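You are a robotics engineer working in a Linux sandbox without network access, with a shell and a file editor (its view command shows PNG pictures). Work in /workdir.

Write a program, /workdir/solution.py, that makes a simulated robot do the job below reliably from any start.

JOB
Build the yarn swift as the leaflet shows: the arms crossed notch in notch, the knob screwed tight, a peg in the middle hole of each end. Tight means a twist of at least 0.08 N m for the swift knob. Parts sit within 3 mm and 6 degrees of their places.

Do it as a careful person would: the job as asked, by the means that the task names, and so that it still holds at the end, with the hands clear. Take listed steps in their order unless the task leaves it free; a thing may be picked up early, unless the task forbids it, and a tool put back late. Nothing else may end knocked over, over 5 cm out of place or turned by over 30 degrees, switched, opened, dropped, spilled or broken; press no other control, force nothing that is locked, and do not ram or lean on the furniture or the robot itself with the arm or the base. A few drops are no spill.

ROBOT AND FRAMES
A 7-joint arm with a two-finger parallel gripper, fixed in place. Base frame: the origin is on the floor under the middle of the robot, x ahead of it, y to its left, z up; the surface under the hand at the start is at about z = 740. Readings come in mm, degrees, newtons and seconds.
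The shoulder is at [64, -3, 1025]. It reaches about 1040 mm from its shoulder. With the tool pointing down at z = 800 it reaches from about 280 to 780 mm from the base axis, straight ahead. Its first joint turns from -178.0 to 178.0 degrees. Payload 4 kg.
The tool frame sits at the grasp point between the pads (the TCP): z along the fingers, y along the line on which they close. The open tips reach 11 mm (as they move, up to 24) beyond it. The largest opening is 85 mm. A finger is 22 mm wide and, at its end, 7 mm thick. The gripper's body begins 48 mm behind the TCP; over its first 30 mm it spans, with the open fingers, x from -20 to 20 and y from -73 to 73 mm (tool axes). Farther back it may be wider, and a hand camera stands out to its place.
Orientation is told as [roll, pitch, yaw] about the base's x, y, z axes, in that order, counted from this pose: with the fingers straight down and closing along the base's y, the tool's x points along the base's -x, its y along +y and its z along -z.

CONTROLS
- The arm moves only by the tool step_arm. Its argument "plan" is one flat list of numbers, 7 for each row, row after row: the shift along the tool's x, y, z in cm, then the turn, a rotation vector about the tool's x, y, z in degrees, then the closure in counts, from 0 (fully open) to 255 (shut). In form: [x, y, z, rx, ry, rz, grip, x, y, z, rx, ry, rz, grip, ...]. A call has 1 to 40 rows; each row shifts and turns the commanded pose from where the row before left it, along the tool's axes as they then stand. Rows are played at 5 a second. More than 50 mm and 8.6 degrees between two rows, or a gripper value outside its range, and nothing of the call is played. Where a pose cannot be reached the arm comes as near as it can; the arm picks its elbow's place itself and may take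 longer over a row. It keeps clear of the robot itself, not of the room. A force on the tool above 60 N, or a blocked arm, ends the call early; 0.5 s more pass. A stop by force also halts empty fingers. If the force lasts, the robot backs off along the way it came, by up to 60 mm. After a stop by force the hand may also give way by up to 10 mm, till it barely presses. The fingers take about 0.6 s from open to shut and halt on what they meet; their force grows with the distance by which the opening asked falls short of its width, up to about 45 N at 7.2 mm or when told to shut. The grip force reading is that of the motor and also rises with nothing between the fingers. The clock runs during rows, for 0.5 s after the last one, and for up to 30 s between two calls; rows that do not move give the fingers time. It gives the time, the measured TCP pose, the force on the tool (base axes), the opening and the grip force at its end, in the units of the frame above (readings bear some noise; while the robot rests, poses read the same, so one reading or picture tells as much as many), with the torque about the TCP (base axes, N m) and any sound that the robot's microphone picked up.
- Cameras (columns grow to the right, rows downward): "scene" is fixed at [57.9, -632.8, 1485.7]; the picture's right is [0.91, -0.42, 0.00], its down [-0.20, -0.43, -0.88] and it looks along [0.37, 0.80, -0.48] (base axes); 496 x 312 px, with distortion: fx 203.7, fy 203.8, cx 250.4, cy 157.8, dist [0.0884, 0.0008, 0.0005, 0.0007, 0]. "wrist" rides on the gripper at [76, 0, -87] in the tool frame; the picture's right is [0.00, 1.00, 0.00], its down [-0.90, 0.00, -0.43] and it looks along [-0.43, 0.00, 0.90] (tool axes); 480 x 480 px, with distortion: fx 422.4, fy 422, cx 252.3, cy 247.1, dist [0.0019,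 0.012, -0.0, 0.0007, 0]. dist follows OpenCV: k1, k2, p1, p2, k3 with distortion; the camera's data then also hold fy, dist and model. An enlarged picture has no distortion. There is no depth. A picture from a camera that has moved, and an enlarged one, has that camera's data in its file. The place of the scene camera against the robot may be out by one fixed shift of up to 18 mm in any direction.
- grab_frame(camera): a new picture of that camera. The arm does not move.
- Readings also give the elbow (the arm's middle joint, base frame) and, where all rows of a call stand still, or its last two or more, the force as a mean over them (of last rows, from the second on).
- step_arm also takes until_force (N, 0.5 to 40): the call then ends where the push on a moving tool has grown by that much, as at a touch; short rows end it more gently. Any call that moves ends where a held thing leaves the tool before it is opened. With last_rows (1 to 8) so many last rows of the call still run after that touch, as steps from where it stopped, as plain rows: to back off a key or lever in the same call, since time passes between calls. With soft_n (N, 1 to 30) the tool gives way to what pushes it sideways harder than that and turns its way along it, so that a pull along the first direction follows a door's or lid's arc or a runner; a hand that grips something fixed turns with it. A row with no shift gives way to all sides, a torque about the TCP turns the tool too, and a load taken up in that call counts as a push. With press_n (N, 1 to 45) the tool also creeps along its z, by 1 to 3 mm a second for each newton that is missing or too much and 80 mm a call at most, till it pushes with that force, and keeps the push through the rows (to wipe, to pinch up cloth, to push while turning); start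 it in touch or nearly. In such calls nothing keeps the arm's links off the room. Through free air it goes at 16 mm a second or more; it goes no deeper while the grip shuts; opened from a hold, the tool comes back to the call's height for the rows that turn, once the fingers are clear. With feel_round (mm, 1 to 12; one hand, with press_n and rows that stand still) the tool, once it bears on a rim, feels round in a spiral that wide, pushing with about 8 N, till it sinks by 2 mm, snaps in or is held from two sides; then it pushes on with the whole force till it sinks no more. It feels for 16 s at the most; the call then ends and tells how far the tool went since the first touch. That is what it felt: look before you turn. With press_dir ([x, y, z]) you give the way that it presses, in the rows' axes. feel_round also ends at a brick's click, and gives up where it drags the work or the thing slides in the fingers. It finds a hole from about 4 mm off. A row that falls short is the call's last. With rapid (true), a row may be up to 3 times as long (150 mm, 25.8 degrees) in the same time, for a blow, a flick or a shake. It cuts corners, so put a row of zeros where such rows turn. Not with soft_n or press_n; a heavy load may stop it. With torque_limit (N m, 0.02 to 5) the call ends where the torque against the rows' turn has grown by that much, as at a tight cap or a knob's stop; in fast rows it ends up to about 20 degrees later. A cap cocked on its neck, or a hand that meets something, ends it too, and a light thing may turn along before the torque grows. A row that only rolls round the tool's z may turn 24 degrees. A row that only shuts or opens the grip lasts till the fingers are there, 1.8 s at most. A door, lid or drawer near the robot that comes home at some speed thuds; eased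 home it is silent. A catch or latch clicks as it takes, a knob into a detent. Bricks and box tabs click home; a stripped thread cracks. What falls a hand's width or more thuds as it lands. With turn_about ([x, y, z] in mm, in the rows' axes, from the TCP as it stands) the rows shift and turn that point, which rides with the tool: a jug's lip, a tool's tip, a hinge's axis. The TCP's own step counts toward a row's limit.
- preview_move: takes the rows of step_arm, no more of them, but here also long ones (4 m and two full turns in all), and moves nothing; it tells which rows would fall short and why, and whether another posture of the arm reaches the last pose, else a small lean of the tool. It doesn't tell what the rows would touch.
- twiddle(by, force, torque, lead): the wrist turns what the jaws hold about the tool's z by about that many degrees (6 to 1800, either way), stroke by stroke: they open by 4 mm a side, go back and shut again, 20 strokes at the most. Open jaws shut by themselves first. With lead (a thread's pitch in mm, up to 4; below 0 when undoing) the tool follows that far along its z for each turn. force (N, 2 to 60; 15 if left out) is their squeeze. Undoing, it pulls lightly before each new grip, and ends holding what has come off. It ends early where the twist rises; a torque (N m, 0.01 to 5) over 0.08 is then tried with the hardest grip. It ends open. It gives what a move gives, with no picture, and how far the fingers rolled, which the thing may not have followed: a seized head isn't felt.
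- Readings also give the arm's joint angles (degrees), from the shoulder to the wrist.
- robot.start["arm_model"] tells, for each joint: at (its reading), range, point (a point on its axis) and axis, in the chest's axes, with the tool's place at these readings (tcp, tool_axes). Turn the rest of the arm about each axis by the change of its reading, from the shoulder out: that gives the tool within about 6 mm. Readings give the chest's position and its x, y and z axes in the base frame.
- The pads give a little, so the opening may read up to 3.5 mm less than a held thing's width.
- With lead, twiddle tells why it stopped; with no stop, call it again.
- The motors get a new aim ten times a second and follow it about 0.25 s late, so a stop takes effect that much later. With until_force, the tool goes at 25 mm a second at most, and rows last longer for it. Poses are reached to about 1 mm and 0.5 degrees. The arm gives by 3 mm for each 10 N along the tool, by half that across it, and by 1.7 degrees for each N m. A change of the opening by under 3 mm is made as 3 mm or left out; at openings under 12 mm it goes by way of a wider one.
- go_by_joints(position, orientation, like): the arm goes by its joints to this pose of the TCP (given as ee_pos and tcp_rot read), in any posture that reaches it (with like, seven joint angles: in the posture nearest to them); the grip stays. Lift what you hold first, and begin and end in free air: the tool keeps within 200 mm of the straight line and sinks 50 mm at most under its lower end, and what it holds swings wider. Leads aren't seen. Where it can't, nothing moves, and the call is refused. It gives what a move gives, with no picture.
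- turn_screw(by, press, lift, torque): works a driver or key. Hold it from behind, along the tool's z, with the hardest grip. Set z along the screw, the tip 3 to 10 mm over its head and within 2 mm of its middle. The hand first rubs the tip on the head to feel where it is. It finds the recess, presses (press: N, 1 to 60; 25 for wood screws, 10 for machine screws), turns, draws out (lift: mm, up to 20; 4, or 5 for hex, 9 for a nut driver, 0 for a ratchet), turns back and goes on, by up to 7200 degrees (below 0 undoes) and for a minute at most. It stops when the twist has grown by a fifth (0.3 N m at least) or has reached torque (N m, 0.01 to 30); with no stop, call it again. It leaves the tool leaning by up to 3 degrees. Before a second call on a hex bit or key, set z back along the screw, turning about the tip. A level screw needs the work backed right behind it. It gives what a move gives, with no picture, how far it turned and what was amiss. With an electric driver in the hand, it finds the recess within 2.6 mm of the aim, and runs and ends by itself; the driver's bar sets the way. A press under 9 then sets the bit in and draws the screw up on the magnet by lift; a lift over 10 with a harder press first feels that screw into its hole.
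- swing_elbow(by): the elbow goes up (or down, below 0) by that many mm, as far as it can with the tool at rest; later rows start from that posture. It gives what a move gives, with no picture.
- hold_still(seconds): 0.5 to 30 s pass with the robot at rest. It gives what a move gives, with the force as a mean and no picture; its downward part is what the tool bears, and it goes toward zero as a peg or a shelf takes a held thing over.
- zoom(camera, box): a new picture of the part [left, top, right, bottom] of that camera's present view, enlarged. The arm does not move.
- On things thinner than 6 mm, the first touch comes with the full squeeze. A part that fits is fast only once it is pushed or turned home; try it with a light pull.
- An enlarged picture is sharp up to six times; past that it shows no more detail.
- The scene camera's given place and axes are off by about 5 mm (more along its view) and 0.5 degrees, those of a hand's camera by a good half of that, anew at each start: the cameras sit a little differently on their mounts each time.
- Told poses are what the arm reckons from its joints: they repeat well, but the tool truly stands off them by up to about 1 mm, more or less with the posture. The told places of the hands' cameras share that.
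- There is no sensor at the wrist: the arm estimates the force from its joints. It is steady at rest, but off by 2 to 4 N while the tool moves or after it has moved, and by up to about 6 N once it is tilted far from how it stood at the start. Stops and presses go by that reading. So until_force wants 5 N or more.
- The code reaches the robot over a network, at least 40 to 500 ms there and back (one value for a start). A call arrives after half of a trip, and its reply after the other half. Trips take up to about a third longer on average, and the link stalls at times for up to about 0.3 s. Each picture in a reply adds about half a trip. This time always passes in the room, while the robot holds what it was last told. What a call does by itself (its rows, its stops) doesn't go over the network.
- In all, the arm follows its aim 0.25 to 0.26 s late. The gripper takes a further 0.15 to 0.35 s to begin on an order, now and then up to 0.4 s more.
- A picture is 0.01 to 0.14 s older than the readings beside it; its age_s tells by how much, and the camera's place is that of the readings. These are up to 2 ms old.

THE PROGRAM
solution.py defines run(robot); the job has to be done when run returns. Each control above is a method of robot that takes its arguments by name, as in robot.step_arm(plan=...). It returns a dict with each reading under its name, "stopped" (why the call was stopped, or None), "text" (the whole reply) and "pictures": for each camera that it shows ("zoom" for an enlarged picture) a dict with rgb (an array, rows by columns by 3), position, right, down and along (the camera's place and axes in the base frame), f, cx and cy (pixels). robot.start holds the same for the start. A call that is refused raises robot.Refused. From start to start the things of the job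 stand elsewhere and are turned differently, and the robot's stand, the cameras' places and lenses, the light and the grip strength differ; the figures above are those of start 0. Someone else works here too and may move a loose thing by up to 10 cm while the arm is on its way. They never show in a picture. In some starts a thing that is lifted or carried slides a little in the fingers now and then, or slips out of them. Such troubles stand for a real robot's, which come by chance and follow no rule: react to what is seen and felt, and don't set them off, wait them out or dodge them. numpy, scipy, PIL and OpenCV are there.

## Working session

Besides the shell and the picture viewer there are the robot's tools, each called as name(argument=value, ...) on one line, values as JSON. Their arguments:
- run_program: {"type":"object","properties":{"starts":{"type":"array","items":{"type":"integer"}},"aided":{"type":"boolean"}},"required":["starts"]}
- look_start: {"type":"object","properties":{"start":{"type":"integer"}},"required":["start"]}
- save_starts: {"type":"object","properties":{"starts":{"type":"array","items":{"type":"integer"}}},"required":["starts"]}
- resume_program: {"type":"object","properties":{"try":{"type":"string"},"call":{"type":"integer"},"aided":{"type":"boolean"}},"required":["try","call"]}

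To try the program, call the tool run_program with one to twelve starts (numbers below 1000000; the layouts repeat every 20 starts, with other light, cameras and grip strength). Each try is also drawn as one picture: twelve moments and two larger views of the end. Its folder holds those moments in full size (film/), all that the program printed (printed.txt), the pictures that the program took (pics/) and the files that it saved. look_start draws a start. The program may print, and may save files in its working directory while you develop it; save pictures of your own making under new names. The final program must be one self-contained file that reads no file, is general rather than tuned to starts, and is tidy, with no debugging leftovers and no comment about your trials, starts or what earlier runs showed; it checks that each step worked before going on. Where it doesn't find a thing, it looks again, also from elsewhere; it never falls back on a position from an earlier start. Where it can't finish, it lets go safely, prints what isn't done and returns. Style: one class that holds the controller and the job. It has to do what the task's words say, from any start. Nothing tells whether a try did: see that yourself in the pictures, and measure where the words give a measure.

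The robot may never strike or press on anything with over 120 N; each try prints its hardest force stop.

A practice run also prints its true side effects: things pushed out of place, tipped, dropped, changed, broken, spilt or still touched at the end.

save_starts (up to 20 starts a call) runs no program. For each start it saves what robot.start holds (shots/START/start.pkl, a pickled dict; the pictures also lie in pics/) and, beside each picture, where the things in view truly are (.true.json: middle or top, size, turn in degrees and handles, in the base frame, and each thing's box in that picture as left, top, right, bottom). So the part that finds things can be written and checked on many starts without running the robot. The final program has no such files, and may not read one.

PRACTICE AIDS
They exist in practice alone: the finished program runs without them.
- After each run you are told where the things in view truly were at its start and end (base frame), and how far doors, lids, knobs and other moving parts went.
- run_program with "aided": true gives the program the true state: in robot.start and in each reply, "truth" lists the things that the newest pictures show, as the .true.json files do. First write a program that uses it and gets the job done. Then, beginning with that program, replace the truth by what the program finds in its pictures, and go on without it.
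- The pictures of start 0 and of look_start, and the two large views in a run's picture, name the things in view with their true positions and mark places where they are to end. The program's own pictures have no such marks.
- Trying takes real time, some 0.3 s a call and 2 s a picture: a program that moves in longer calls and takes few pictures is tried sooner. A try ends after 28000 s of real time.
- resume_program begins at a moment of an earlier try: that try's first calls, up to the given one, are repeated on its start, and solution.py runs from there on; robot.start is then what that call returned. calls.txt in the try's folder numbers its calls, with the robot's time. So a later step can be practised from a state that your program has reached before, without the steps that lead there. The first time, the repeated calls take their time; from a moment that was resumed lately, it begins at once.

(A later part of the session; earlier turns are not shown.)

```bash
cd /workdir; sed -n 620,1200p src/d_job.py
```

```text
            self.release()
            raise RuntimeError(f"the {name} is caught")
        self.check_hold([self.look()])

    def release(self, back=0):
        """Ease the squeeze, open the fingers little by little, draw them back and up, and look."""
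        name, self.held = self.held, None
        for opening in (self.opening - 1.5, self.opening + 2.5, OPENINGS[kind_of(name)]):
            self.set_opening(opening)
        if back:
            self.move(self.aim @ pose_of(-back * Z), 8)
        self.rise(HOVER - back)
        return self.look()

    def free_spots(self, name, axes):
        """Poses for a part on the board, in easy reach and clear of the other parts and of the cross to be."""
        kind = kind_of(name)
        spots = product((0, 50, -30), (-115, -145, -170, -183)) if kind == "arm" else product((105, -105, 150, -150), (-70, 75))
        poses = [resting(kind, axes, spot) for spot in place(self.board, [(x, y, 0.3) for x, y in spots])
                 if norm((spot - self.links.shoulder) * FLAT) < self.links.lengths[:2].sum() - 45]
        return [pose for pose in poses if all(gap_of(kind, pose, *other) > 20 for other in self.others(name))]

    def parkings(self, name, tool):
        """Goals on the board that bring a part the right way up, or from which it can be brought so."""
        kind, pose, top = kind_of(name), self.parts[name], self.top_side(name)
        wrong = angle_between(top, Z)
        if kind != "arm":
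            axes = (turn(tool[:3, 1] * 90) if kind == "knob" and wrong > 125 else swing(top, Z)) @ pose[:3, :3]
            return [orbited(spot, place(spot, MIDDLES[kind]), angle)
                    for spot in self.free_spots(name, axes) for angle in range(0, 360, 30)]
        if not balanced(pose, tool):
            return []
        level = turn(Z * -self.skew(name)) @ levelled(kind, pose, 0)[:3, :3]
        spots = [spot for spot in self.free_spots(name, level) + self.free_spots(name, turn(Z * 180) @ level)
                 if self.held or (gap_between(spot, pose) > (10, 5)).any()]
        return [spot for spot in spots if wrong < 45 or self.supposing({**self.parts, name: spot}).way_to_tip(name)]

    def put_down(self):
        """Set the held part down on a free spot of the board."""
        name = self.held
        goal = self.delivery(name, self.tool, self.parkings(name, self.tool))
        if goal is None:
            raise RuntimeError(f"there is no place for the {name}")
        self.travel(raised(goal @ inv(self.in_hand), 35))
        self.check_hold([self.look()])
        goal = onto_axis(self.parts[name], goal) @ inv(self.in_hand)
        if self.feel_to(raised(goal, 3), 3, 6):
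            self.settle(goal, again=1)
        view = self.release(30)
        if self.refit(name, [view], (3, 3, 1, 2, 2, 2), 4) and angle_between(self.top_side(name), Z) < 5:
            self.lay(name, [view])
        else:
            self.find(name)

    def park(self, name):
        """Move a part to a free spot; False where no grasp will do."""
        if not self.grasp(name, self.parkings):
            return False
        self.lift()
        self.put_down()
        return True

    def way_to_tip(self, name):
        """How an arm that lies level but wrong side up can be rolled a quarter turn; None where it cannot."""
        pose, top = self.parts[name], self.top_side(name)
        if name not in ARMS or top[2] > 0.7 or (gap_between(pose, levelled("arm", pose, self.floor)) > 2).any():
            return None
        across, width = unit(np.cross(Z, pose[:3, 0])), section_of(pose)[0]
        for way, offset, yaw in product((across, -across), (32, -32, 60, -60), (0, 180)):
            tilting, hooking, end = tipping(pose, way, offset, yaw)
            path = tilting + hooking
            if (top @ way < 0.5 and np.isfinite([strain(self.links, tool) for tool in path]).all()
                    and passable(self.links, path) and self.accessible(path[0], width + 14, 3)
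                    and min(self.room(tool, width + TIPPING_SLACK, name)[0] for tool in path) > 2
                    and all(gap_of("arm", end, *other) > 5 for other in self.others(name))
                    and (self.ground(place(end, SURFACES["arm"])) == self.floor).all()):
                return way, offset, yaw
        return None

    def tip(self, name):
        """Try to roll an arm a quarter turn towards the right way up; False where there is no way to."""
        choice = self.way_to_tip(name)
        if choice is None:
            return False
        grip, width = tipping(self.parts[name], *choice)[0][0], section_of(self.parts[name])[0]
        guesses = []
        if self.approach(name, grip, width + 14):
            across = unit(np.cross(Z, self.parts[name][:3, 0]))
            tilting, hooking, end = tipping(self.parts[name], across * np.sign(across @ choice[0]), *choice[1:])
            self.set_opening(0)
            stopped = self.follow([self.aim] + tilting, until_force=15)
            self.set_opening(width + TIPPING_SLACK)
            if not stopped:
                self.follow([self.aim] + hooking, until_force=15)
            guesses = [end]
        self.move(raised(grip, HOVER))
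        self.set_opening(OPENINGS["arm"])
        if not self.refit(name, [self.look()], (3, 3, 0.05, 0.05, 0.05, 2), 5, guesses):
            self.find(name)
        return True

    def drag(self, name, way):
        """Pull an arm along the board by any part of it that the fingers can get at; False where there is none."""
        if not self.grasp(name, lambda *_: [shifted(self.parts[name], SLIDE * way)]):
            return False
        self.feel_to(shifted(self.aim, SLIDE * way + Z), limit=12)
        self.release()
        self.look_round()
        return True

    def shove(self, name, way):
        """Push a part along with the shut fingertips; False where there is no room for that."""
        kind, pose = kind_of(name), self.parts[name]
        points = place(pose, SURFACES[kind])
        rear = points[points @ way < (points @ way).min() + 2].mean(axis=0)
        for yaw, lean in product((0, 180), (0, 20, -20)):
            axes = tool_axes(heading(way) + yaw, lean)
            start = pose_of(rear - 19 * way - fingertip_reach(0) * axes[:, 2] + Z * abs(lean) / 8, axes)
            path = line(start, shifted(start, (SLIDE + 8) * way), 10)
            rooms = np.array([self.room(tool, 0, name) for tool in path])
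            if self.accessible(start, 0, 1.5) and passable(self.links, path) and rooms.min() > 1.5:
                break
        else:
            return False
        self.handled = name
        self.set_opening(0)
        self.travel(raised(start, HOVER))
        self.settle(raised(start, 25), again=1)
        if self.feel_to(start):
            self.feel_to(path[-1], limit=12)
            self.move(shifted(self.aim, -5 * way), 5)
        self.rise(HOVER)
        self.set_opening(WIDE_OPEN)
        self.parts[name] = shifted(pose, way * max(0, way @ (self.tool - start)[:3, 3] - 3))
        self.look_round()
        return True

    def clear_ways(self, name):
        """The directions in which a part can be pushed without running into anything or off the board."""
        kind, pose = kind_of(name), self.parts[name]
        along = pose[:3, 0 if kind == "arm" else 2]
        ways = [direction(heading(along) + angle) for angle in range(0, 360, 45)]

        def room(part):
            points = place(part, SURFACES[kind])
            gaps = [gap_of(kind, part, *other) for other in self.others(name)]
            inside = -box_distance(np.c_[BOARD_EDGES, [-500, 500]][None], place(inv(self.board), points)).max()
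            return np.minimum([min(gaps), inside, (points[:, 2] - self.ground(points)).min()], 1)

        return [way for way in ways if all((room(shifted(pose, step * way)) > room(pose) - 2.5).all()
                                           for step in np.linspace(0, SLIDE, 5))]

    def elbow_room(self, name):
        """The most room that the hand has at any grasp by which a part can be lifted."""
        return max((min(self.room(raised(tool, rise), OPENINGS[kind_of(name)], name)[0] for rise in (0, 20, 45))
                    for tool in self.grasps(name) if balanced(self.parts[name], tool)), default=-100)

    def uncover(self, name):
        """Make room for the hand at a part: set a loose part aside, turn the cross, or slide a part along."""
        def within_reach(parts):
            twin = self.supposing(parts)
            return twin.plan(name, twin.parkings) is not None

        fixed = [name, "foot", *self.cross()] + ["knob"] * self.tight
        gaps = {other: gap_of(kind_of(name), self.parts[name], kind_of(other), pose)
                for other, pose in self.parts.items() if other not in fixed}
        for other, gap in gaps.items():
            if gap < 100 and within_reach({key: self.parts[key] for key in self.parts if key != other}):
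                if self.park(other):
                    return
        for angle in (20, -20, 32, -32, 45, -45) if self.cross() else ():
            if within_reach(self.turned_cross(angle)) and self.turn_cross(angle):
                return
        room = self.elbow_room(name)
        slides = [(self.supposing({**self.parts, mover: shifted(self.parts[mover], SLIDE * way)}).elbow_room(name) - room,
                   mover, way) for mover in [name] + [other for other in gaps if gaps[other] < 35]
                  for way in self.clear_ways(mover)]
        slides.sort(key=lambda slide: -slide[0])
        if any(gain > 3 and (self.drag if mover in ARMS else self.shove)(mover, way) for gain, mover, way in slides):
            return
        # Of two arms that lie side by side, one is pushed out lengthwise, so that its end can be gripped.
        if not any(mover in ARMS and abs(way @ self.parts[mover][:3, 0]) > 0.9 and self.shove(mover, way)
                   for _, mover, way in slides):
            raise LookupError(f"the {name} is out of the hand's reach")

    def take(self, name, goals):
        """Grasp a part so that it can be brought to one of its goals, first righting or uncovering it if need be."""
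        def workable(_, tool):
            (x, y, z), (least, most) = self.top_side(name) @ tool[:3, :3], WORKING_LEANS[kind_of(name)]
            square = abs(y) < 0.1 and least < np.degrees(np.arctan2(x, -z)) < most
            return goals(tool) if square and balanced(self.parts[name], tool) else []

        for _ in range(16):
            if self.grasp(name, workable):
                return
            if not (self.tip(name) or self.park(name)):
                self.uncover(name)
        raise RuntimeError(f"the {name} cannot be held as it must")

    def fetch(self, name, goals):
        """Pick a part up, and tell the goal to bring it to."""
        self.take(name, goals)
        self.lift()
        goal = self.delivery(name, self.tool, goals(self.tool))
        if goal is None:
            raise RuntimeError(f"the {name} cannot be brought to its place")
        return goal

    # ------------------------------------------------------------ the swift

    def seat(self, name):
        """Where an arm or the knob belongs: centred on the part under it."""
        if name == "knob":
            return pose_of(self.parts["foot"][:3, 3] * FLAT + Z * (self.floor + KNOB_SEAT))
        if name == "lower arm":
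            under, axes = self.parts["foot"], self.board[:3, :3]
        else:
            under = self.parts["lower arm"]
            axes = turn(Z * (heading(under[:3, 0]) + 90)) @ turn(X * 180)
        return pose_of(under[:3, 3] * FLAT + Z * (self.floor + WASHER_TOP + ARM_HEIGHT / 2), axes)

    def seated(self, name):
        if not {name, "foot", "lower arm"} <= self.parts.keys():
            return False
        pose, seat = self.parts[name], self.seat(name)
        crossed = name != "upper arm" or self.seated("lower arm") and abs(pose[:3, 0] @ seat[:3, 1]) < 0.1
        return norm(pose[:3, 3] - seat[:3, 3]) < 3 and angle_between(pose[:3, 2], seat[:3, 2]) < 6 and crossed

    def skew(self, name):
        """How far an arm is turned from the board's direction."""
        return wrap(2 * (heading(self.parts[name][:3, 0]) - heading(self.board[:3, 0]))) / 2

    def hole(self, arm, end):
        """Where a peg belongs in a middle hole."""
        return pose_of(place(self.parts[arm], X * end * MIDDLE_HOLE) * FLAT
                       + Z * (self.floor + WASHER_TOP + ARM_HEIGHT - PIN_LENGTH))

    def peg_in(self, arm, end):
        """The peg that stands in a middle hole, if there is one."""
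        if not self.seated(arm):
            return None
        hole = self.hole(arm, end)
        return next((name for name in PEGS if name in self.parts and norm(self.parts[name][:3, 3] - hole[:3, 3]) < 5
                     and angle_between(self.parts[name][:3, 2], hole[:3, 2]) < 6), None)

    def cross(self, arms=ARMS):
        """The parts that turn round the stud: the arms that are on it, with their pegs."""
        return [name for arm in arms if self.seated(arm) for name in (arm, self.peg_in(arm, 1), self.peg_in(arm, -1))
                if name]

    def turned_cross(self, *angles):
        """Where all the parts would be with the cross turned by an angle, or by one for each arm."""
        turned = {name: orbited(self.parts[name], self.parts["foot"][:3, 3], angle)
                  for arm, angle in zip(ARMS, 2 * angles) for name in self.cross([arm])}
        return {**self.parts, **turned}

    def track_cross(self, arm, views, reach, turns=(0,)):
        """Follow the turn of the cross by one of its arms. Gives that arm as seen, tipped or not; None if it is not."""
        pose = self.parts[arm]
        found = max((fit(views, "arm", orbited(pose, pose[:3, 3], angle), (1, 1, 0.05, 1.5, 1.5, 3), reach, self.others(arm))
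                     for angle in turns), key=lambda found: found.score * (found.amount > 12))
        if found.score < GOOD_FIT or found.amount <= 12:
            return None
        lags = [wrap(4 * (heading(found.pose[:3, 0]) - heading(self.parts.get(name, pose)[:3, 0]))) / 4 for name in ARMS]
        self.parts = self.turned_cross(*[lag - (name != arm) * np.clip(lag, -NOTCH_PLAY, NOTCH_PLAY)
                                         for name, lag in zip(ARMS, lags)])
        return found.pose

    def turn_cross(self, angle):
        """Lead the cross round between loosely open fingers; False where there is no room for that."""
        before, members, centre = self.parts, self.cross(), self.parts["foot"][:3, 3]
        loose = [(kind_of(name), pose) for name, pose in before.items() if name not in ("foot", *members)
                 and norm((pose[:3, 3] - centre) * FLAT) > 5]
        arms = [name for name in members if name in ARMS]
        stages = [self.supposing(self.turned_cross(share * angle)) for share in np.linspace(0, 1, 7)]
        gaps = [min((gap_of("arm", stage.parts[arm], *other) for arm, other in product(arms, loose)), default=100)
                for stage in stages]
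        if min(gaps) < min(gaps[0], 4) - 1:
            return False
        choices = [(arm, pose_of(place(before[arm], 85 * end * X) + 17 * Z, tool_axes(heading(before[arm][:3, 0]) + yaw)))
                   for arm, end, yaw in product(arms, (1, -1), (0, 180))]
        for arm, tool in sorted(choices, key=lambda choice: strain(self.links, choice[1])):
            arc = [orbited(tool, centre, step) for step in np.linspace(0, angle + np.copysign(1.3, angle), 3 + int(abs(angle)))]
            if passable(self.links, arc) and all(stage.accessible(orbited(tool, centre, share * angle), OPENINGS["arm"], 5)
                                                 for share, stage in zip(np.linspace(0, 1, 7), stages)):
                break
        else:
            return False
        self.set_opening(OPENINGS["arm"])
        self.travel(raised(tool, HOVER))
        if not self.feel_to(tool):
            raise RuntimeError(f"something is in the way beside the {arm}")
        self.set_opening(ARM_WIDTH + 4)
        self.follow([self.aim] + arc, until_force=10)
        self.set_opening(OPENINGS["arm"])
        self.rise(HOVER)
        self.parts = self.turned_cross(angle)
        if self.track_cross(arm, [self.look()], 8, (0, 4, -4)) is None:
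            raise RuntimeError("the cross did not turn as it should")
        return True

    # ------------------------------------------------------------ the job

    def make_way(self):
        """Move the knob aside if the cross would cover it."""
        reach = np.abs(place(inv(self.seat("lower arm")), self.parts["knob"][:3, 3])[:2])
        if reach.min() < 55 and reach.max() < ARM_LENGTH / 2 + 50:
            self.park("knob")

    def sight_stud(self):
        """Measure the held part, the foot, and the arm that is to be crossed, from just beside the stud."""
        view = self.look()
        self.check_hold([view])
        if not self.refit("foot", [view], (1.5, 1.5, 0.02, 0.02, 0.02, 0.01), 3):
            raise RuntimeError("the foot is not where it was")
        if self.held == "upper arm":
            turned = [self.turned_cross(angle)["lower arm"] for angle in (3, -3)]
            if not self.refit("lower arm", [view], (1.5, 1.5, 0.02, 0.02, 0.02, 1), 3, turned):
                raise RuntimeError("the lower arm is not where it was")

    def fit_arm(self, name):
        """Put an arm on the stud: the lower one along the board, the upper one across it, notch in notch."""
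        def goals(_=None):
            return spun(self.seat(name), Z, 180)

        def seating(rise):
            return raised(min(goals(), key=lambda goal: gap_between(goal, chosen)[1]) @ inv(self.in_hand), rise)

        def above(rise):
            return self.tool[2, 3] > seating(rise)[2, 3]

        chosen, stud = self.fetch(name, goals), STUD_TOP - WASHER_TOP
        for _ in range(4):
            beside = 45 * seating(0)[:3, 1] * FLAT
            self.travel(shifted(seating(stud + 20), beside * np.sign(beside @ (self.tool - seating(0))[:3, 3])))
            self.sight_stud()
            self.travel(seating(stud + 16))
            self.settle(seating(stud + 2), (5, 2.5))
            self.feel_to(seating(0.3), 1.5, 6)
            # The arm may catch on the stud's tip, on its shoulder and on the edges of the notch.
            for _ in range(3):
                if above(5):
                    self.follow([self.aim] * 2, press_n=6, feel_round=2)
            if not above(ARM_HEIGHT / 2 + 3):
                break
            self.rise(seating(stud + 20)[2, 3] - self.tool[2, 3], 3)
        else:
            raise RuntimeError(f"the {name} does not go on the stud")
        view = self.release()
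        guesses = [raised(onto_axis(self.parts[name], self.seat(name)), rise) for rise in (0, ARM_HEIGHT / 2)]
        if not (self.refit(name, [view], (1.5, 1.5, 2, 1, 1, 1.5), 3, guesses) and self.seated(name)):
            raise RuntimeError(f"the {name} does not sit on the stud")
        self.parts[name] = onto_axis(self.parts[name], self.seat(name))
        self.refit(name, [view], (1, 1, 0.02, 0.02, 0.02, 1), 2)
        self.handled = None

    def roll(self, angle, **options):
        return self.follow([self.aim @ pose_of(axes=turn(Z * share * angle))
                            for share in np.linspace(0, 1, 2 + abs(angle) // 12)], **options)

    def start_thread(self):
        """Bring the held knob onto the stud, turn it back and then forward; False where its thread does not take."""
        axes = tool_axes(heading(self.links.shoulder - self.seat("knob")[:3, 3]) + 30)

        def seating(rise):
            return pose_of(self.seat("knob")[:3, 3] + Z * rise - axes @ self.in_hand[:3, 3], axes)

        stud = STUD_TOP - KNOB_SEAT
        self.travel(shifted(seating(stud + 25), -45 * axes[:, 0]))
        self.sight_stud()
        if angle_between(self.in_hand[:3, 2], -Z) > 2.5 or norm(self.in_hand[:2, 3]) > 1.5:
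            return False
        self.travel(seating(stud + 16))
        self.settle(seating(stud + 2), (5, 2.5))
        self.feel_to(seating(stud - 4), 1, 6)
        self.follow([self.aim] * 3, press_n=4)
        self.roll(-120, press_n=4)
        self.roll(280, press_n=4)
        return self.tool[2, 3] < seating(stud - 3.5)[2, 3] or not self.feel_to(raised(self.aim, 25), 2)

    def tighten(self):
        """Screw the knob down till the twist rises, centring the hand on it between the turns."""
        self.held = None
        for _ in range(8):
            left = self.parts["knob"][2, 3] - self.seat("knob")[2, 3]
            angle = float(np.clip(left / THREAD_PITCH * 360 + 180, 360, 720))
            stopped = self.note(self.robot.twiddle(by=angle, force=15, torque=KNOB_TORQUE, lead=THREAD_PITCH))
            self.set_opening(OPENINGS["knob"])
            guesses = [raised(self.seat("knob"), max(0, left - drop)) for drop in (0, 2.5, 5)]
            if not self.refit("knob", [self.look()], (1, 1, 3, 0.1, 0.1, 0.01), 3, guesses):
                break
            if stopped and "torque" in stopped and self.seated("knob"):
                self.tight = True
                break
            self.settle(pose_of(self.parts["knob"][:3, 3] + Z * KNOB_HEIGHT, tool_axes(tool_angles(self.tool[:3, :3])[0])))
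        self.rise(HOVER)
        if not self.tight:
            raise RuntimeError("the knob did not come tight")
        self.handled = None

    def fit_knob(self):
        """Start the knob on the thread, unless it is on it already, and tighten it."""
        def goals(_):
            return spun(onto_axis(self.parts["knob"], self.seat("knob")), Z, 90)

        for _ in range(5):
            offset = (self.parts["knob"] - self.seat("knob"))[:3, 3]
            if norm(offset * FLAT) < 3 and offset[2] < STUD_TOP - KNOB_SEAT - 3:
                self.parts["knob"] = raised(self.seat("knob"), offset[2])
                self.take("knob", goals)
                return self.tighten()
            self.fetch("knob", goals)
            if self.start_thread():
                return self.tighten()
            self.put_down()
        raise RuntimeError("the knob does not go on the stud")

    def spare_peg(self):
        """A peg that is in no hole yet: one that stands if there is one, and the nearest to the foot."""
        spare = [name for name in PEGS if name not in self.cross()]
        if not self.parts.keys() & spare:
            self.find(spare[0])
        return min(self.parts.keys() & spare, key=lambda name: (
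            tilt_of(self.parts[name]) > 18, norm((self.parts[name] - self.parts["foot"])[:2, 3])))

    def sight_hole(self, arm, end, height):
        """Where the mouth of a hole is. The peg at this height over it is measured too, unless its shadow is near."""
        views = [self.look(), self.look(place(self.hole(arm, end), Z * PIN_LENGTH), 115)]
        if height > PEG_STEP:
            self.check_hold(views)
        reach = 3 if height < PIN_LENGTH else 8
        seen = self.track_cross(arm, views, reach, (0, reach / 2, -reach / 2))
        if seen is None:
            raise RuntimeError(f"the {arm} is not where it was")
        return place(seen, (end * MIDDLE_HOLE, 0, np.copysign(ARM_HEIGHT / 2, seen[2, 2])))

    def lower_peg(self, arm, end, entry, slack):
        """Land the held peg over its hole and step it straight down. Gives its miss where it has to land anew.

        The joints stick anywhere within half a millimetre of their aim, but stay there while the hand only sinks.
        A peg that rubs tips the cross too lightly to be felt, so the hand stops to look after each step.
        """
        heights, levels = np.arange(-PEG_DEPTH, 7, PEG_STEP)[::-1], []
        top, aside = raised(entry, heights[0] + PEG_STEP), np.cross(Z, unit(entry[:3, 3] - self.links.shoulder))
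        self.follow(line(self.aim, shifted(top, 3 * aside), 8) + [top, raised(entry, heights[0])], gain=0)
        for height in heights[1:]:
            self.move(raised(entry, height), gain=0)
            mouth = self.sight_hole(arm, end, height)
            outward = unit((mouth - self.parts[arm][:3, 3]) * FLAT)
            miss = self.parts[self.held][:3, 3] - (mouth + PEG_OUTSET * outward + height * Z)
            if height > 0:
                if max(abs(miss @ outward), abs(miss @ np.cross(Z, outward)) / 1.6) > slack * (1 + len(levels) / 2):
                    return miss
                levels.append(mouth[2])
                entry = raised(entry, -miss[2] / len(levels))
            elif mouth[2] < np.median(levels) - TIP_LIMIT or norm(miss * FLAT) > 1.5:
                self.move(shifted(entry, PEG_STEP * Z + 2 * PEG_OUTSET * outward), 1, gain=0)
                return miss * FLAT
        return None

    def insert_peg(self, arm, end, goal):
        """Bring the held peg upright over its hole, and lower it in. The aim follows the mean of the misses."""
        def upright():
            return onto_axis(tool @ self.in_hand, pose_of(mouth)) @ inv(self.in_hand)

        tool, mouth = goal @ inv(self.in_hand), place(self.hole(arm, end), Z * PIN_LENGTH)
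        for _ in range(3):
            self.travel(raised(upright(), 20))
            mouth = self.sight_hole(arm, end, 20)
            entry = upright()
            for count in range(1, 20):
                miss = self.lower_peg(arm, end, entry, PEG_SLACK * (1 + count / 12))
                if miss is None:
                    return
                if count > 2 and norm(miss * FLAT) > 1.5:
                    break
                entry = shifted(entry, -miss / min(count, 4))
        raise RuntimeError(f"the {self.held} does not go into its hole")

    def fit_peg(self, arm, end):
        """Stand a peg in a middle hole. The camera sees best with the hand across the arm, next best in line with it."""
        def goals(tool):
            upright = onto_axis(self.parts[name], self.hole(arm, end))
            angle = heading(self.parts[arm][:3, 0]) - heading((upright @ inv(self.parts[name]) @ tool)[:3, 1])
            ways = spun(orbited(upright, upright[:3, 3], angle), Z, 90)
            return ways[::2] if self.delivery(name, tool, ways[::2]) is not None else ways[1::2]

        name = self.spare_peg()
        goal = self.fetch(name, goals)
        self.insert_peg(arm, end, goal)
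        view = self.release()
        self.track_cross(arm, [view], 5)
        self.parts[name] = self.hole(arm, end)
        if not self.refit(name, [view], (2, 2, 3, 2, 2, 0.01), 4) or self.peg_in(arm, end) != name:
            raise RuntimeError(f"the {name} does not stand in its hole")
        self.parts[name], self.handled = self.hole(arm, end), None
        if self.heard_fall:
            raise RuntimeError("something was heard to fall")

    def square_cross(self):
        """Turn the cross back to the board's direction if it has been spun."""
        for _ in range(4):
            skew = self.skew("lower arm")
            if abs(skew) < SKEW_LIMIT or not self.turn_cross(np.clip(-skew, -45, 45)):
                return

    def undone(self):
        """What the job still lacks, by what was last seen."""
        lacks = [f"the {name} is not on the stud" for name in ARMS if not self.seated(name)]
        if not (self.tight and self.seated("knob")):
            lacks.append("the knob is not tight")
        if self.seated("lower arm") and abs(self.skew("lower arm")) > SKEW_LIMIT + 1:
            lacks.append("the cross stands askew")
        empty = sum(not self.peg_in(*hole) for hole in HOLES)
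        return lacks + [f"no peg stands in {empty} of the middle holes"] * (empty > 0)

    def build(self):
        """Take the leaflet's steps in their order, leaving out those that are done."""
        if not self.surveyed:
            self.survey()
        for name in ("foot", *ARMS, "knob"):
            if name not in self.parts:
                self.find(name)
        if not self.seated("lower arm"):
            self.make_way()
        for name in ARMS:
            if not self.seated(name):
                self.fit_arm(name)
        if not (self.tight and self.seated("knob")):
            self.fit_knob()
        self.square_cross()
        # The upper arm barely balances a single peg, so it gets both of its own first, beginning at its far end.
        for arm in reversed(ARMS):
            for end in sorted((1, -1), key=lambda end: -place(inv(self.board), self.hole(arm, end)[:3, 3])[1]):
                if not self.peg_in(arm, end):
                    self.fit_peg(arm, end)
        self.square_cross()
        self.look_round()

    def let_go(self):
        """Set down whatever is held, and rise clear with the hand open."""
        try:
            if self.held:
                self.put_down()
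        except (RuntimeError, LookupError):
            if self.held:
                self.feel_to(raised(self.tool, -self.room(self.tool, self.opening, self.held, self.in_hand)[1]))
        self.held = None
        self.set_opening(max(self.opening, OPENINGS["peg"]))
        self.unwind()
        self.set_opening(WIDE_OPEN)

    def run(self):
        self.unwind()
        troubled = False
        for _ in range(12):
            try:
                if troubled:
                    self.let_go()
                    if self.surveyed:
                        self.look_round()
                troubled = False
                self.build()
                if not self.undone():
                    break
            except (RuntimeError, self.robot.Refused) as trouble:
                print(f"Trying again, as {trouble}.")
                troubled = True
            except LookupError as trouble:
                print(f"Giving up, as {trouble}.")
                break
        self.let_go()
        lacks = self.undone()
        print("Not done: " + "; ".join(lacks) + "." if lacks else "The swift is built.")


def run(robot):
    SwiftBuilder(robot).run()
```

```bash
cd /workdir; sed -n 283,358p src/d_job.py; cat debug.py; cat h_none.py; cat h_loop.py; cat ed.py
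```

```text
        return self.refit(name, [view], (3, 3, 0.3, 0.2, 0.2, 2 if name in ARMS else 0.01), 4, flipped)

    def check_hold(self, views):
        """Measure how the held part sits in the fingers, where it may have slid or swung."""
        def best(slides, spread, reach):
            guesses = [self.tool @ pose_of((x, 0, z), turn(Y * angle)) @ self.in_hand for angle, (x, z) in slides]
            fits = [fit(views, kind_of(self.held), guess, spread, reach, self.others(self.held), self.tool)
                    for guess in guesses]
            return max((found for found in fits if found.amount >= 0.5 * fits[0].amount),
                       key=lambda found: found.score + 0.03 * (found is fits[0]))

        found = best(product((0, 4, -4), [(0, 0)]), (1.5, 0.5, 1.5, 0.6, 2, 0.6), 2.5)
        if found.score < GOOD_FIT + 0.1:
            slid = best(product((0, 8, -8, 18, -18), ((0, 0), (-4, 8), (8, 0), (-8, 0))), (6, 0.6, 6, 0.6, 8, 0.6), 6)
            found = max(found, slid, key=lambda found: found.score)
        if found.score < GOOD_FIT - 0.1:
            raise RuntimeError(f"the {self.held} does not show in the fingers as it should")
        self.parts[self.held], self.in_hand = found.pose, inv(self.tool) @ found.pose

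    # ------------------------------------------------------------ finding

    def glance(self, picture):
        """Where to look first: the places within reach where the scene camera shows the foot's colour, then below."""
        view = make_view(picture, self.tool, self.opening, told_mount(picture, self.tool))
        points = find_blobs(view, "foot", self.floor, 65, 0.08) + [self.tool[:3, 3] * FLAT + Z * self.floor]
        return [point for point in points[:-1] if 300 < norm((point - self.links.shoulder) * FLAT) < 800] + points[-1:]

    def guesses(self, kind, view, point, turns, height=0):
        """Poses, in these turns and at a height over the ground, of a part whose middle shows at a point."""
        sight = (point - view.camera[:3, 3]) / (point[2] - view.camera[2, 3])
        poses = [resting(kind, axes, point * FLAT + Z * (self.ground(point) + height)) for axes in turns]
        return [shifted(pose, sight * FLAT * (place(pose, MIDDLES[kind])[2] - point[2])) for pose in poses]

    def sightings(self, name, view):
        """For each thing in a picture that may be this part, the poses that it may have."""
        kind, others = kind_of(name), self.others(name)
        if kind == "foot":
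            return [[pose_of(point * FLAT + Z * self.floor + shift) for shift in (*ring(6) * 28, *ring(3) * 8)]
                    for point in find_blobs(view, kind, self.floor + 10, 65, 0.08)]
        if kind == "knob":
            turns = [np.eye(3), turn(X * 180)] + [turn(Z * angle) @ turn(Y * 90) for angle in range(0, 360, 45)]
            lying = [self.guesses(kind, view, point, turns)
                     for point in find_blobs(view, kind, self.floor + 15, 15, 0.15, others)]
            return lying + ([[raised(self.seat(name), rise) for rise in (0, 6, 12)]] if self.cross() else [])
        if kind == "peg":
            turns = [turn(Z * way) @ turn(Y * tilt) for way, tilt in product((0, 180), (90, 65, 115))]
            lying = [self.guesses(kind, view, middle, turn(Z * angle) @ turns)
                     + self.guesses(kind, view, middle, turn(Z * angle) @ turns[::3], WASHER_TOP + ARM_HEIGHT)
                     for middle, angle in find_bars(view, kind, self.floor + 9, PEG_LENGTH - 10, 16, 0.08, others)]
            heads = find_heads([view], *field_of(view, self.floor + PEG_LENGTH))
            holes = [[self.hole(arm, end)] for arm, end in HOLES if self.seated(arm)]
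            return lying + [[pose_of(head - Z * PEG_LENGTH)] for head in heads] + holes
        turns = [turn(X * roll) for roll in (0, 180, 90, 35, -35)]
        lying = [[pose for along in (0, 25, -25, 50, -50, 75, -75)
                  for pose in self.guesses(kind, view, middle + along * direction(angle), turn(Z * angle) @ turns)]
                 for middle, angle in find_bars(view, kind, self.floor + 15, ARM_LENGTH, ARM_WIDTH, 0.08, others)]
        return lying + ([spun(self.seat("lower arm"), Z, 6)[:30]] if self.surveyed and "foot" in self.parts else [])

    def vacant(self, name, pose):
        """Whether a part may be in this pose: before the leaflet, and not where one of its kind is known to be."""
        kind = kind_of(name)
        middle = place(pose, MIDDLES[kind])
        if self.calibrated and place(inv(self.board), middle)[1] > LEAFLET_DISTANCE:
            return False
        return all(norm(middle - place(other, MIDDLES[kind])) > 12 or kind == "arm" and abs(pose[:3, 0] @ other[:3, 0]) < 0.9
                   for other_kind, other in self.others(name) if other_kind == kind)

    def unrest(self, name, pose):
        """How far a part in this pose would hang in the air or lie sunk in the bench."""
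        points = place(pose, SURFACES[kind_of(name)])
        ground = self.ground(points)
        gaps = [(points[:, 2] - ground).min()] + [gap_of(*other, kind_of(name), pose) for other in self.others(name)]
        return max(min(gaps), (np.minimum(ground, self.floor) - points[:, 2]).max())

    def rough_fits(self, name, views, guesses):
        """Fits from each guess, the best first. More outline counts for more; in two views a part must rest on something."""


# ================================================================ development wrapper
import pickle as _pk, time as _tm, traceback as _tb
np.set_printoptions(precision=2, suppress=True, linewidth=220)
_out = open('log.txt', 'w'); _views = []; _st = {'depth': 0, 'clock': 0, 'truth': None, 'n': 0}
def _log(*a): print('%6.1f' % _st['clock'], ' ' * _st['depth'], *a, file=_out, flush=True)
def _fmt(x):
    if isinstance(x, np.ndarray) and x.shape == (4, 4): return '<%s|%s>' % (' '.join('%.1f' % v for v in x[:3, 3]), ' '.join('%.1f' % v for v in tool_angles(x[:3, :3])))
    if isinstance(x, (str, int, float, bool, np.bool_)) or x is None: return str(x)
    return '.'
def _part(p): return '%s ax %s h %.1f' % (p[:3, 3], p[:3, 2] * 57.3, heading(p[:3, 0]))
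def _truth(name, p):
    k = kind_of(name); m = place(p, MIDDLES[k])
    T = [t for t in _st['truth'] or [] if 'swift ' + k == t['name']]
    if not T: return ''
    t = min(T, key=lambda t: norm(m - t['centre']) + (5 * abs(t['tilt'] - tilt_of(p)) / 180))
    return 'err %s tilt %s yaw %s' % ((m - t['centre']).round(1), t['tilt'], t['yaw'])
def _wrap(n):
    f = getattr(SwiftBuilder, n)
    def g(self, *a, **k):
        _log(n, *[_fmt(x) for x in a]); _st['depth'] += 1
        try: r = f(self, *a, **k)
        except Exception as e:
            _st['depth'] -= 1
            if not getattr(e, '_seen', 0): _log('!!', n, repr(e), '' if isinstance(e, (RuntimeError,)) else _tb.format_exc()); e._seen = 1
            raise
        _st['depth'] -= 1
        if n in ('feel_to', 'settle'): _log('  =', r, difference(self.tool, a[0]), 'F', self.force)
        elif n == 'check_hold': _log('  in hand', self.in_hand[:3, 3], self.in_hand[:3, 2] * 57.3, 'sc %.2f' % _st['fit'].score, 'w', self.opening, _truth(self.held, self.parts[self.held]))
        elif n == 'calibrate_camera': _log('  mount', self.mount[:3, 3], self.floor)
        elif n in ('confirm', 'refit'): _log('  =', r, 'sc %.2f n %.0f' % (_st['fit'].score, _st['fit'].amount), *([_part(self.parts[a[0]]), _truth(a[0], self.parts[a[0]])] if a[0] in self.parts else []))
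        elif n == 'sight_hole':
            u = unit((r - self.parts[a[0]][:3, 3]) * FLAT); d = self.parts[self.held][:3, 3] - r
            _log('  PEG rel r %.2f t %.2f z %.2f mouth z %.2f sc %.2f' % (d @ u, d @ np.cross(Z, u), d[2], r[2] - self.floor - 58, _st['fit'].score), [min(t['tilt'], 180 - t['tilt']) for t in _st['truth'] or [] if t['name'] == 'swift arm'])
        elif r is not None: _log('  =', _fmt(r))
        return r
    setattr(SwiftBuilder, n, g)
for _n in ('survey find confirm find_pegs calibrate_camera look_round grasp plan lift release put_down park fit_arm fit_knob fit_peg start_thread tighten '
           'tip drag shove sight_hole insert_peg lower_peg uncover turn_cross take feel_to settle check_hold refit unwind let_go').split() + globals().get('MORE', []):
    if hasattr(SwiftBuilder, _n): _wrap(_n)
_fit = fit
def fit(*a, **k):
    r = _fit(*a, **k); _st['fit'] = r; return r
_rough = SwiftBuilder.rough_fits
def _r(self, name, views, guesses):
    r = _rough(self, name, views, guesses)
    if r: _st['fit'] = r[0]; _log('rough', name, len(views), ' '.join('%.2f' % f.score for f in r[:4]), _part(r[0].pose))
    return r
SwiftBuilder.rough_fits = _r
_note = SwiftBuilder.note
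def _n2(self, reply):
    _st['clock'] = reply.get('clock', 0); _st['truth'] = reply.get('truth') or _st['truth']
    if reply.get('stopped') or reply.get('heard'): _log('STOP', (reply.get('stopped') or '').split(';')[0], reply.get('heard'), reply['ee_pos'], reply['ft_force'], reply.get('fingers rolled', ''))
    if _st['clock'] > globals().get('LIMIT', 1500): raise SystemError('too long')
    return _note(self, reply)
SwiftBuilder.note = _n2
def _look(self, point=None, width=None):
    if width is None: d = self.robot.grab_frame(camera='wrist'); p = d['pictures']['wrist']
    else:
        whole = make_view(self.robot.start["pictures"]["wrist"], self.tool, self.opening, self.mount)
        d = self.robot.zoom(camera='wrist', box=box_round(whole, point, width)); p = d['pictures']['zoom']
    _st['truth'] = d.get('truth') or _st['truth']
    _views.append(dict(picture=dict(p, rgb=None if _st.get('bare') else cv2.imencode('.png', np.uint8(p['rgb']))[1]), tool=self.tool, opening=self.opening, mount=self.mount, parts=dict(self.parts), held=self.held,
                       in_hand=self.in_hand, truth=_st['truth'], floor=self.floor, board=self.board, block=self.block, tight=self.tight, clock=_st['clock']))
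    _log('LOOK', len(_views) - 1, _fmt(self.tool), width or '')
    return make_view(p, self.tool, self.opening, self.mount)
SwiftBuilder.look = _look
def run(robot):
    try:
        if 'STATE' in globals():
            import base64
            S = _pk.loads(base64.b64decode(STATE)); st = robot.start
            st['arm_model'] = S.pop('model'); st['chest position'] = S.pop('chest')
            st["pictures"] = {**robot.grab_frame(camera="wrist")["pictures"], **robot.grab_frame(camera="scene")["pictures"]}
            b = SwiftBuilder(robot); b.__dict__.update(S); b.surveyed = b.calibrated = True
            b.asked = 0 if b.held else b.opening; b.note(st)
        else: b = SwiftBuilder(robot)
        if 'HOOK' in globals() and HOOK(b): return
        b.run()
    except Exception: _log(_tb.format_exc()); print('CRASH')
    finally:
        _pk.dump(dict(views=_views, model=robot.start['arm_model'], chest=robot.start['chest position']), open('views.pkl', 'wb')); _log('cpu', _tm.process_time())
LIMIT = 1600

LIMIT = 1e9
def TT(b):
    T = _st['truth']
    A = [t for t in T if t['name'] == 'swift arm']; P = [t for t in T if t['name'] == 'swift peg']
    return ' '.join('%d/%d' % (t['yaw'], min(t['tilt'], 180 - t['tilt'])) for t in A) + '|' + ' '.join('%d/%d' % (t['centre'][2] - 845, t['tilt']) for t in P)
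def down(): return sum(t['name'] == 'swift peg' and t['tilt'] > 20 for t in _st['truth'])
def HOOK(b):
    b.run(); _log('RES job', b.undone(), TT(b))
    for k in range(CYCLES):
        if b.undone(): break
        arm, end = 'lower arm', (1, -1)[k // 4 % 2]
        name, stage = b.peg_in(arm, end), 'pull'; _st['bare'] = True
        try:
            b.parts[name] = b.hole(arm, end); h = heading(b.parts[arm][:3, 0])
            tools = [pose_of(b.parts[name][:3, 3] + Z * 72, tool_axes(h + y, 15)) for y in (90, -90)]
            tool = min(tools, key=lambda t: strain(b.links, t))
            if not b.approach(name, tool, 38): raise RuntimeError('approach')
            b.set_opening(0); b.held, b.in_hand = name, inv(b.tool) @ b.parts[name]; g = b.tool.copy(); goal = b.parts[name]
            for z in range(2, 19, 2): b.move(raised(g, z), gain=0)
            b.move(raised(g, 34), 5); b.move(shifted(raised(g, 50), (20, -20, 0))); b.check_hold([b.look()]); s0 = TT(b)
            if down(): raise RuntimeError('flung')
            stage = 'lower'; b.insert_peg(arm, end, goal); s1 = TT(b)
            if down(): raise RuntimeError('flung')
            stage = 'release'; view = b.release()
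            if down() or b.heard_fall: raise RuntimeError('flung')
            b.track_cross(arm, [view], 5); b.parts[name], b.handled = b.hole(arm, end), None
            _log('RES ok', k, s0, '>', s1, '>', TT(b))
        except (RuntimeError, b.robot.Refused) as e:
            _log('RES EVENT', k, stage, e, TT(b)); _st['bare'] = False; t0 = _st['clock']
            try: b.let_go(); b.look_round()
            except Exception as e: _log('RES   round', repr(e))
            b.run(); _log('RES recovered in %.0f' % (_st['clock'] - t0), b.undone(), TT(b))
    return True
CYCLES = 24
def sub(path, *pairs):
    s = open(path).read()
    for old, new in zip(pairs[::2], pairs[1::2]):
        assert s.count(old) == 1, (s.count(old), old)
        s = s.replace(old, new)
    open(path, 'w').write(s)
def method(name, new, path='/workdir/src/d_job.py'):
    import re
    s = open(path).read()
    m = re.search(r'^( *)def %s\(' % name, s, re.M); ind = m.group(1)
    e = re.compile(r'^\n+(?= {0,%d}\S)' % len(ind), re.M).search(s, m.end())
    end = e.start() if e else len(s)
    s = s[:m.start()] + (new.strip('\n') + '\n' if new else '') + s[end + (0 if new else 1):]
    open(path, 'w').write(s)
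J = '/workdir/src/d_job.py'
```

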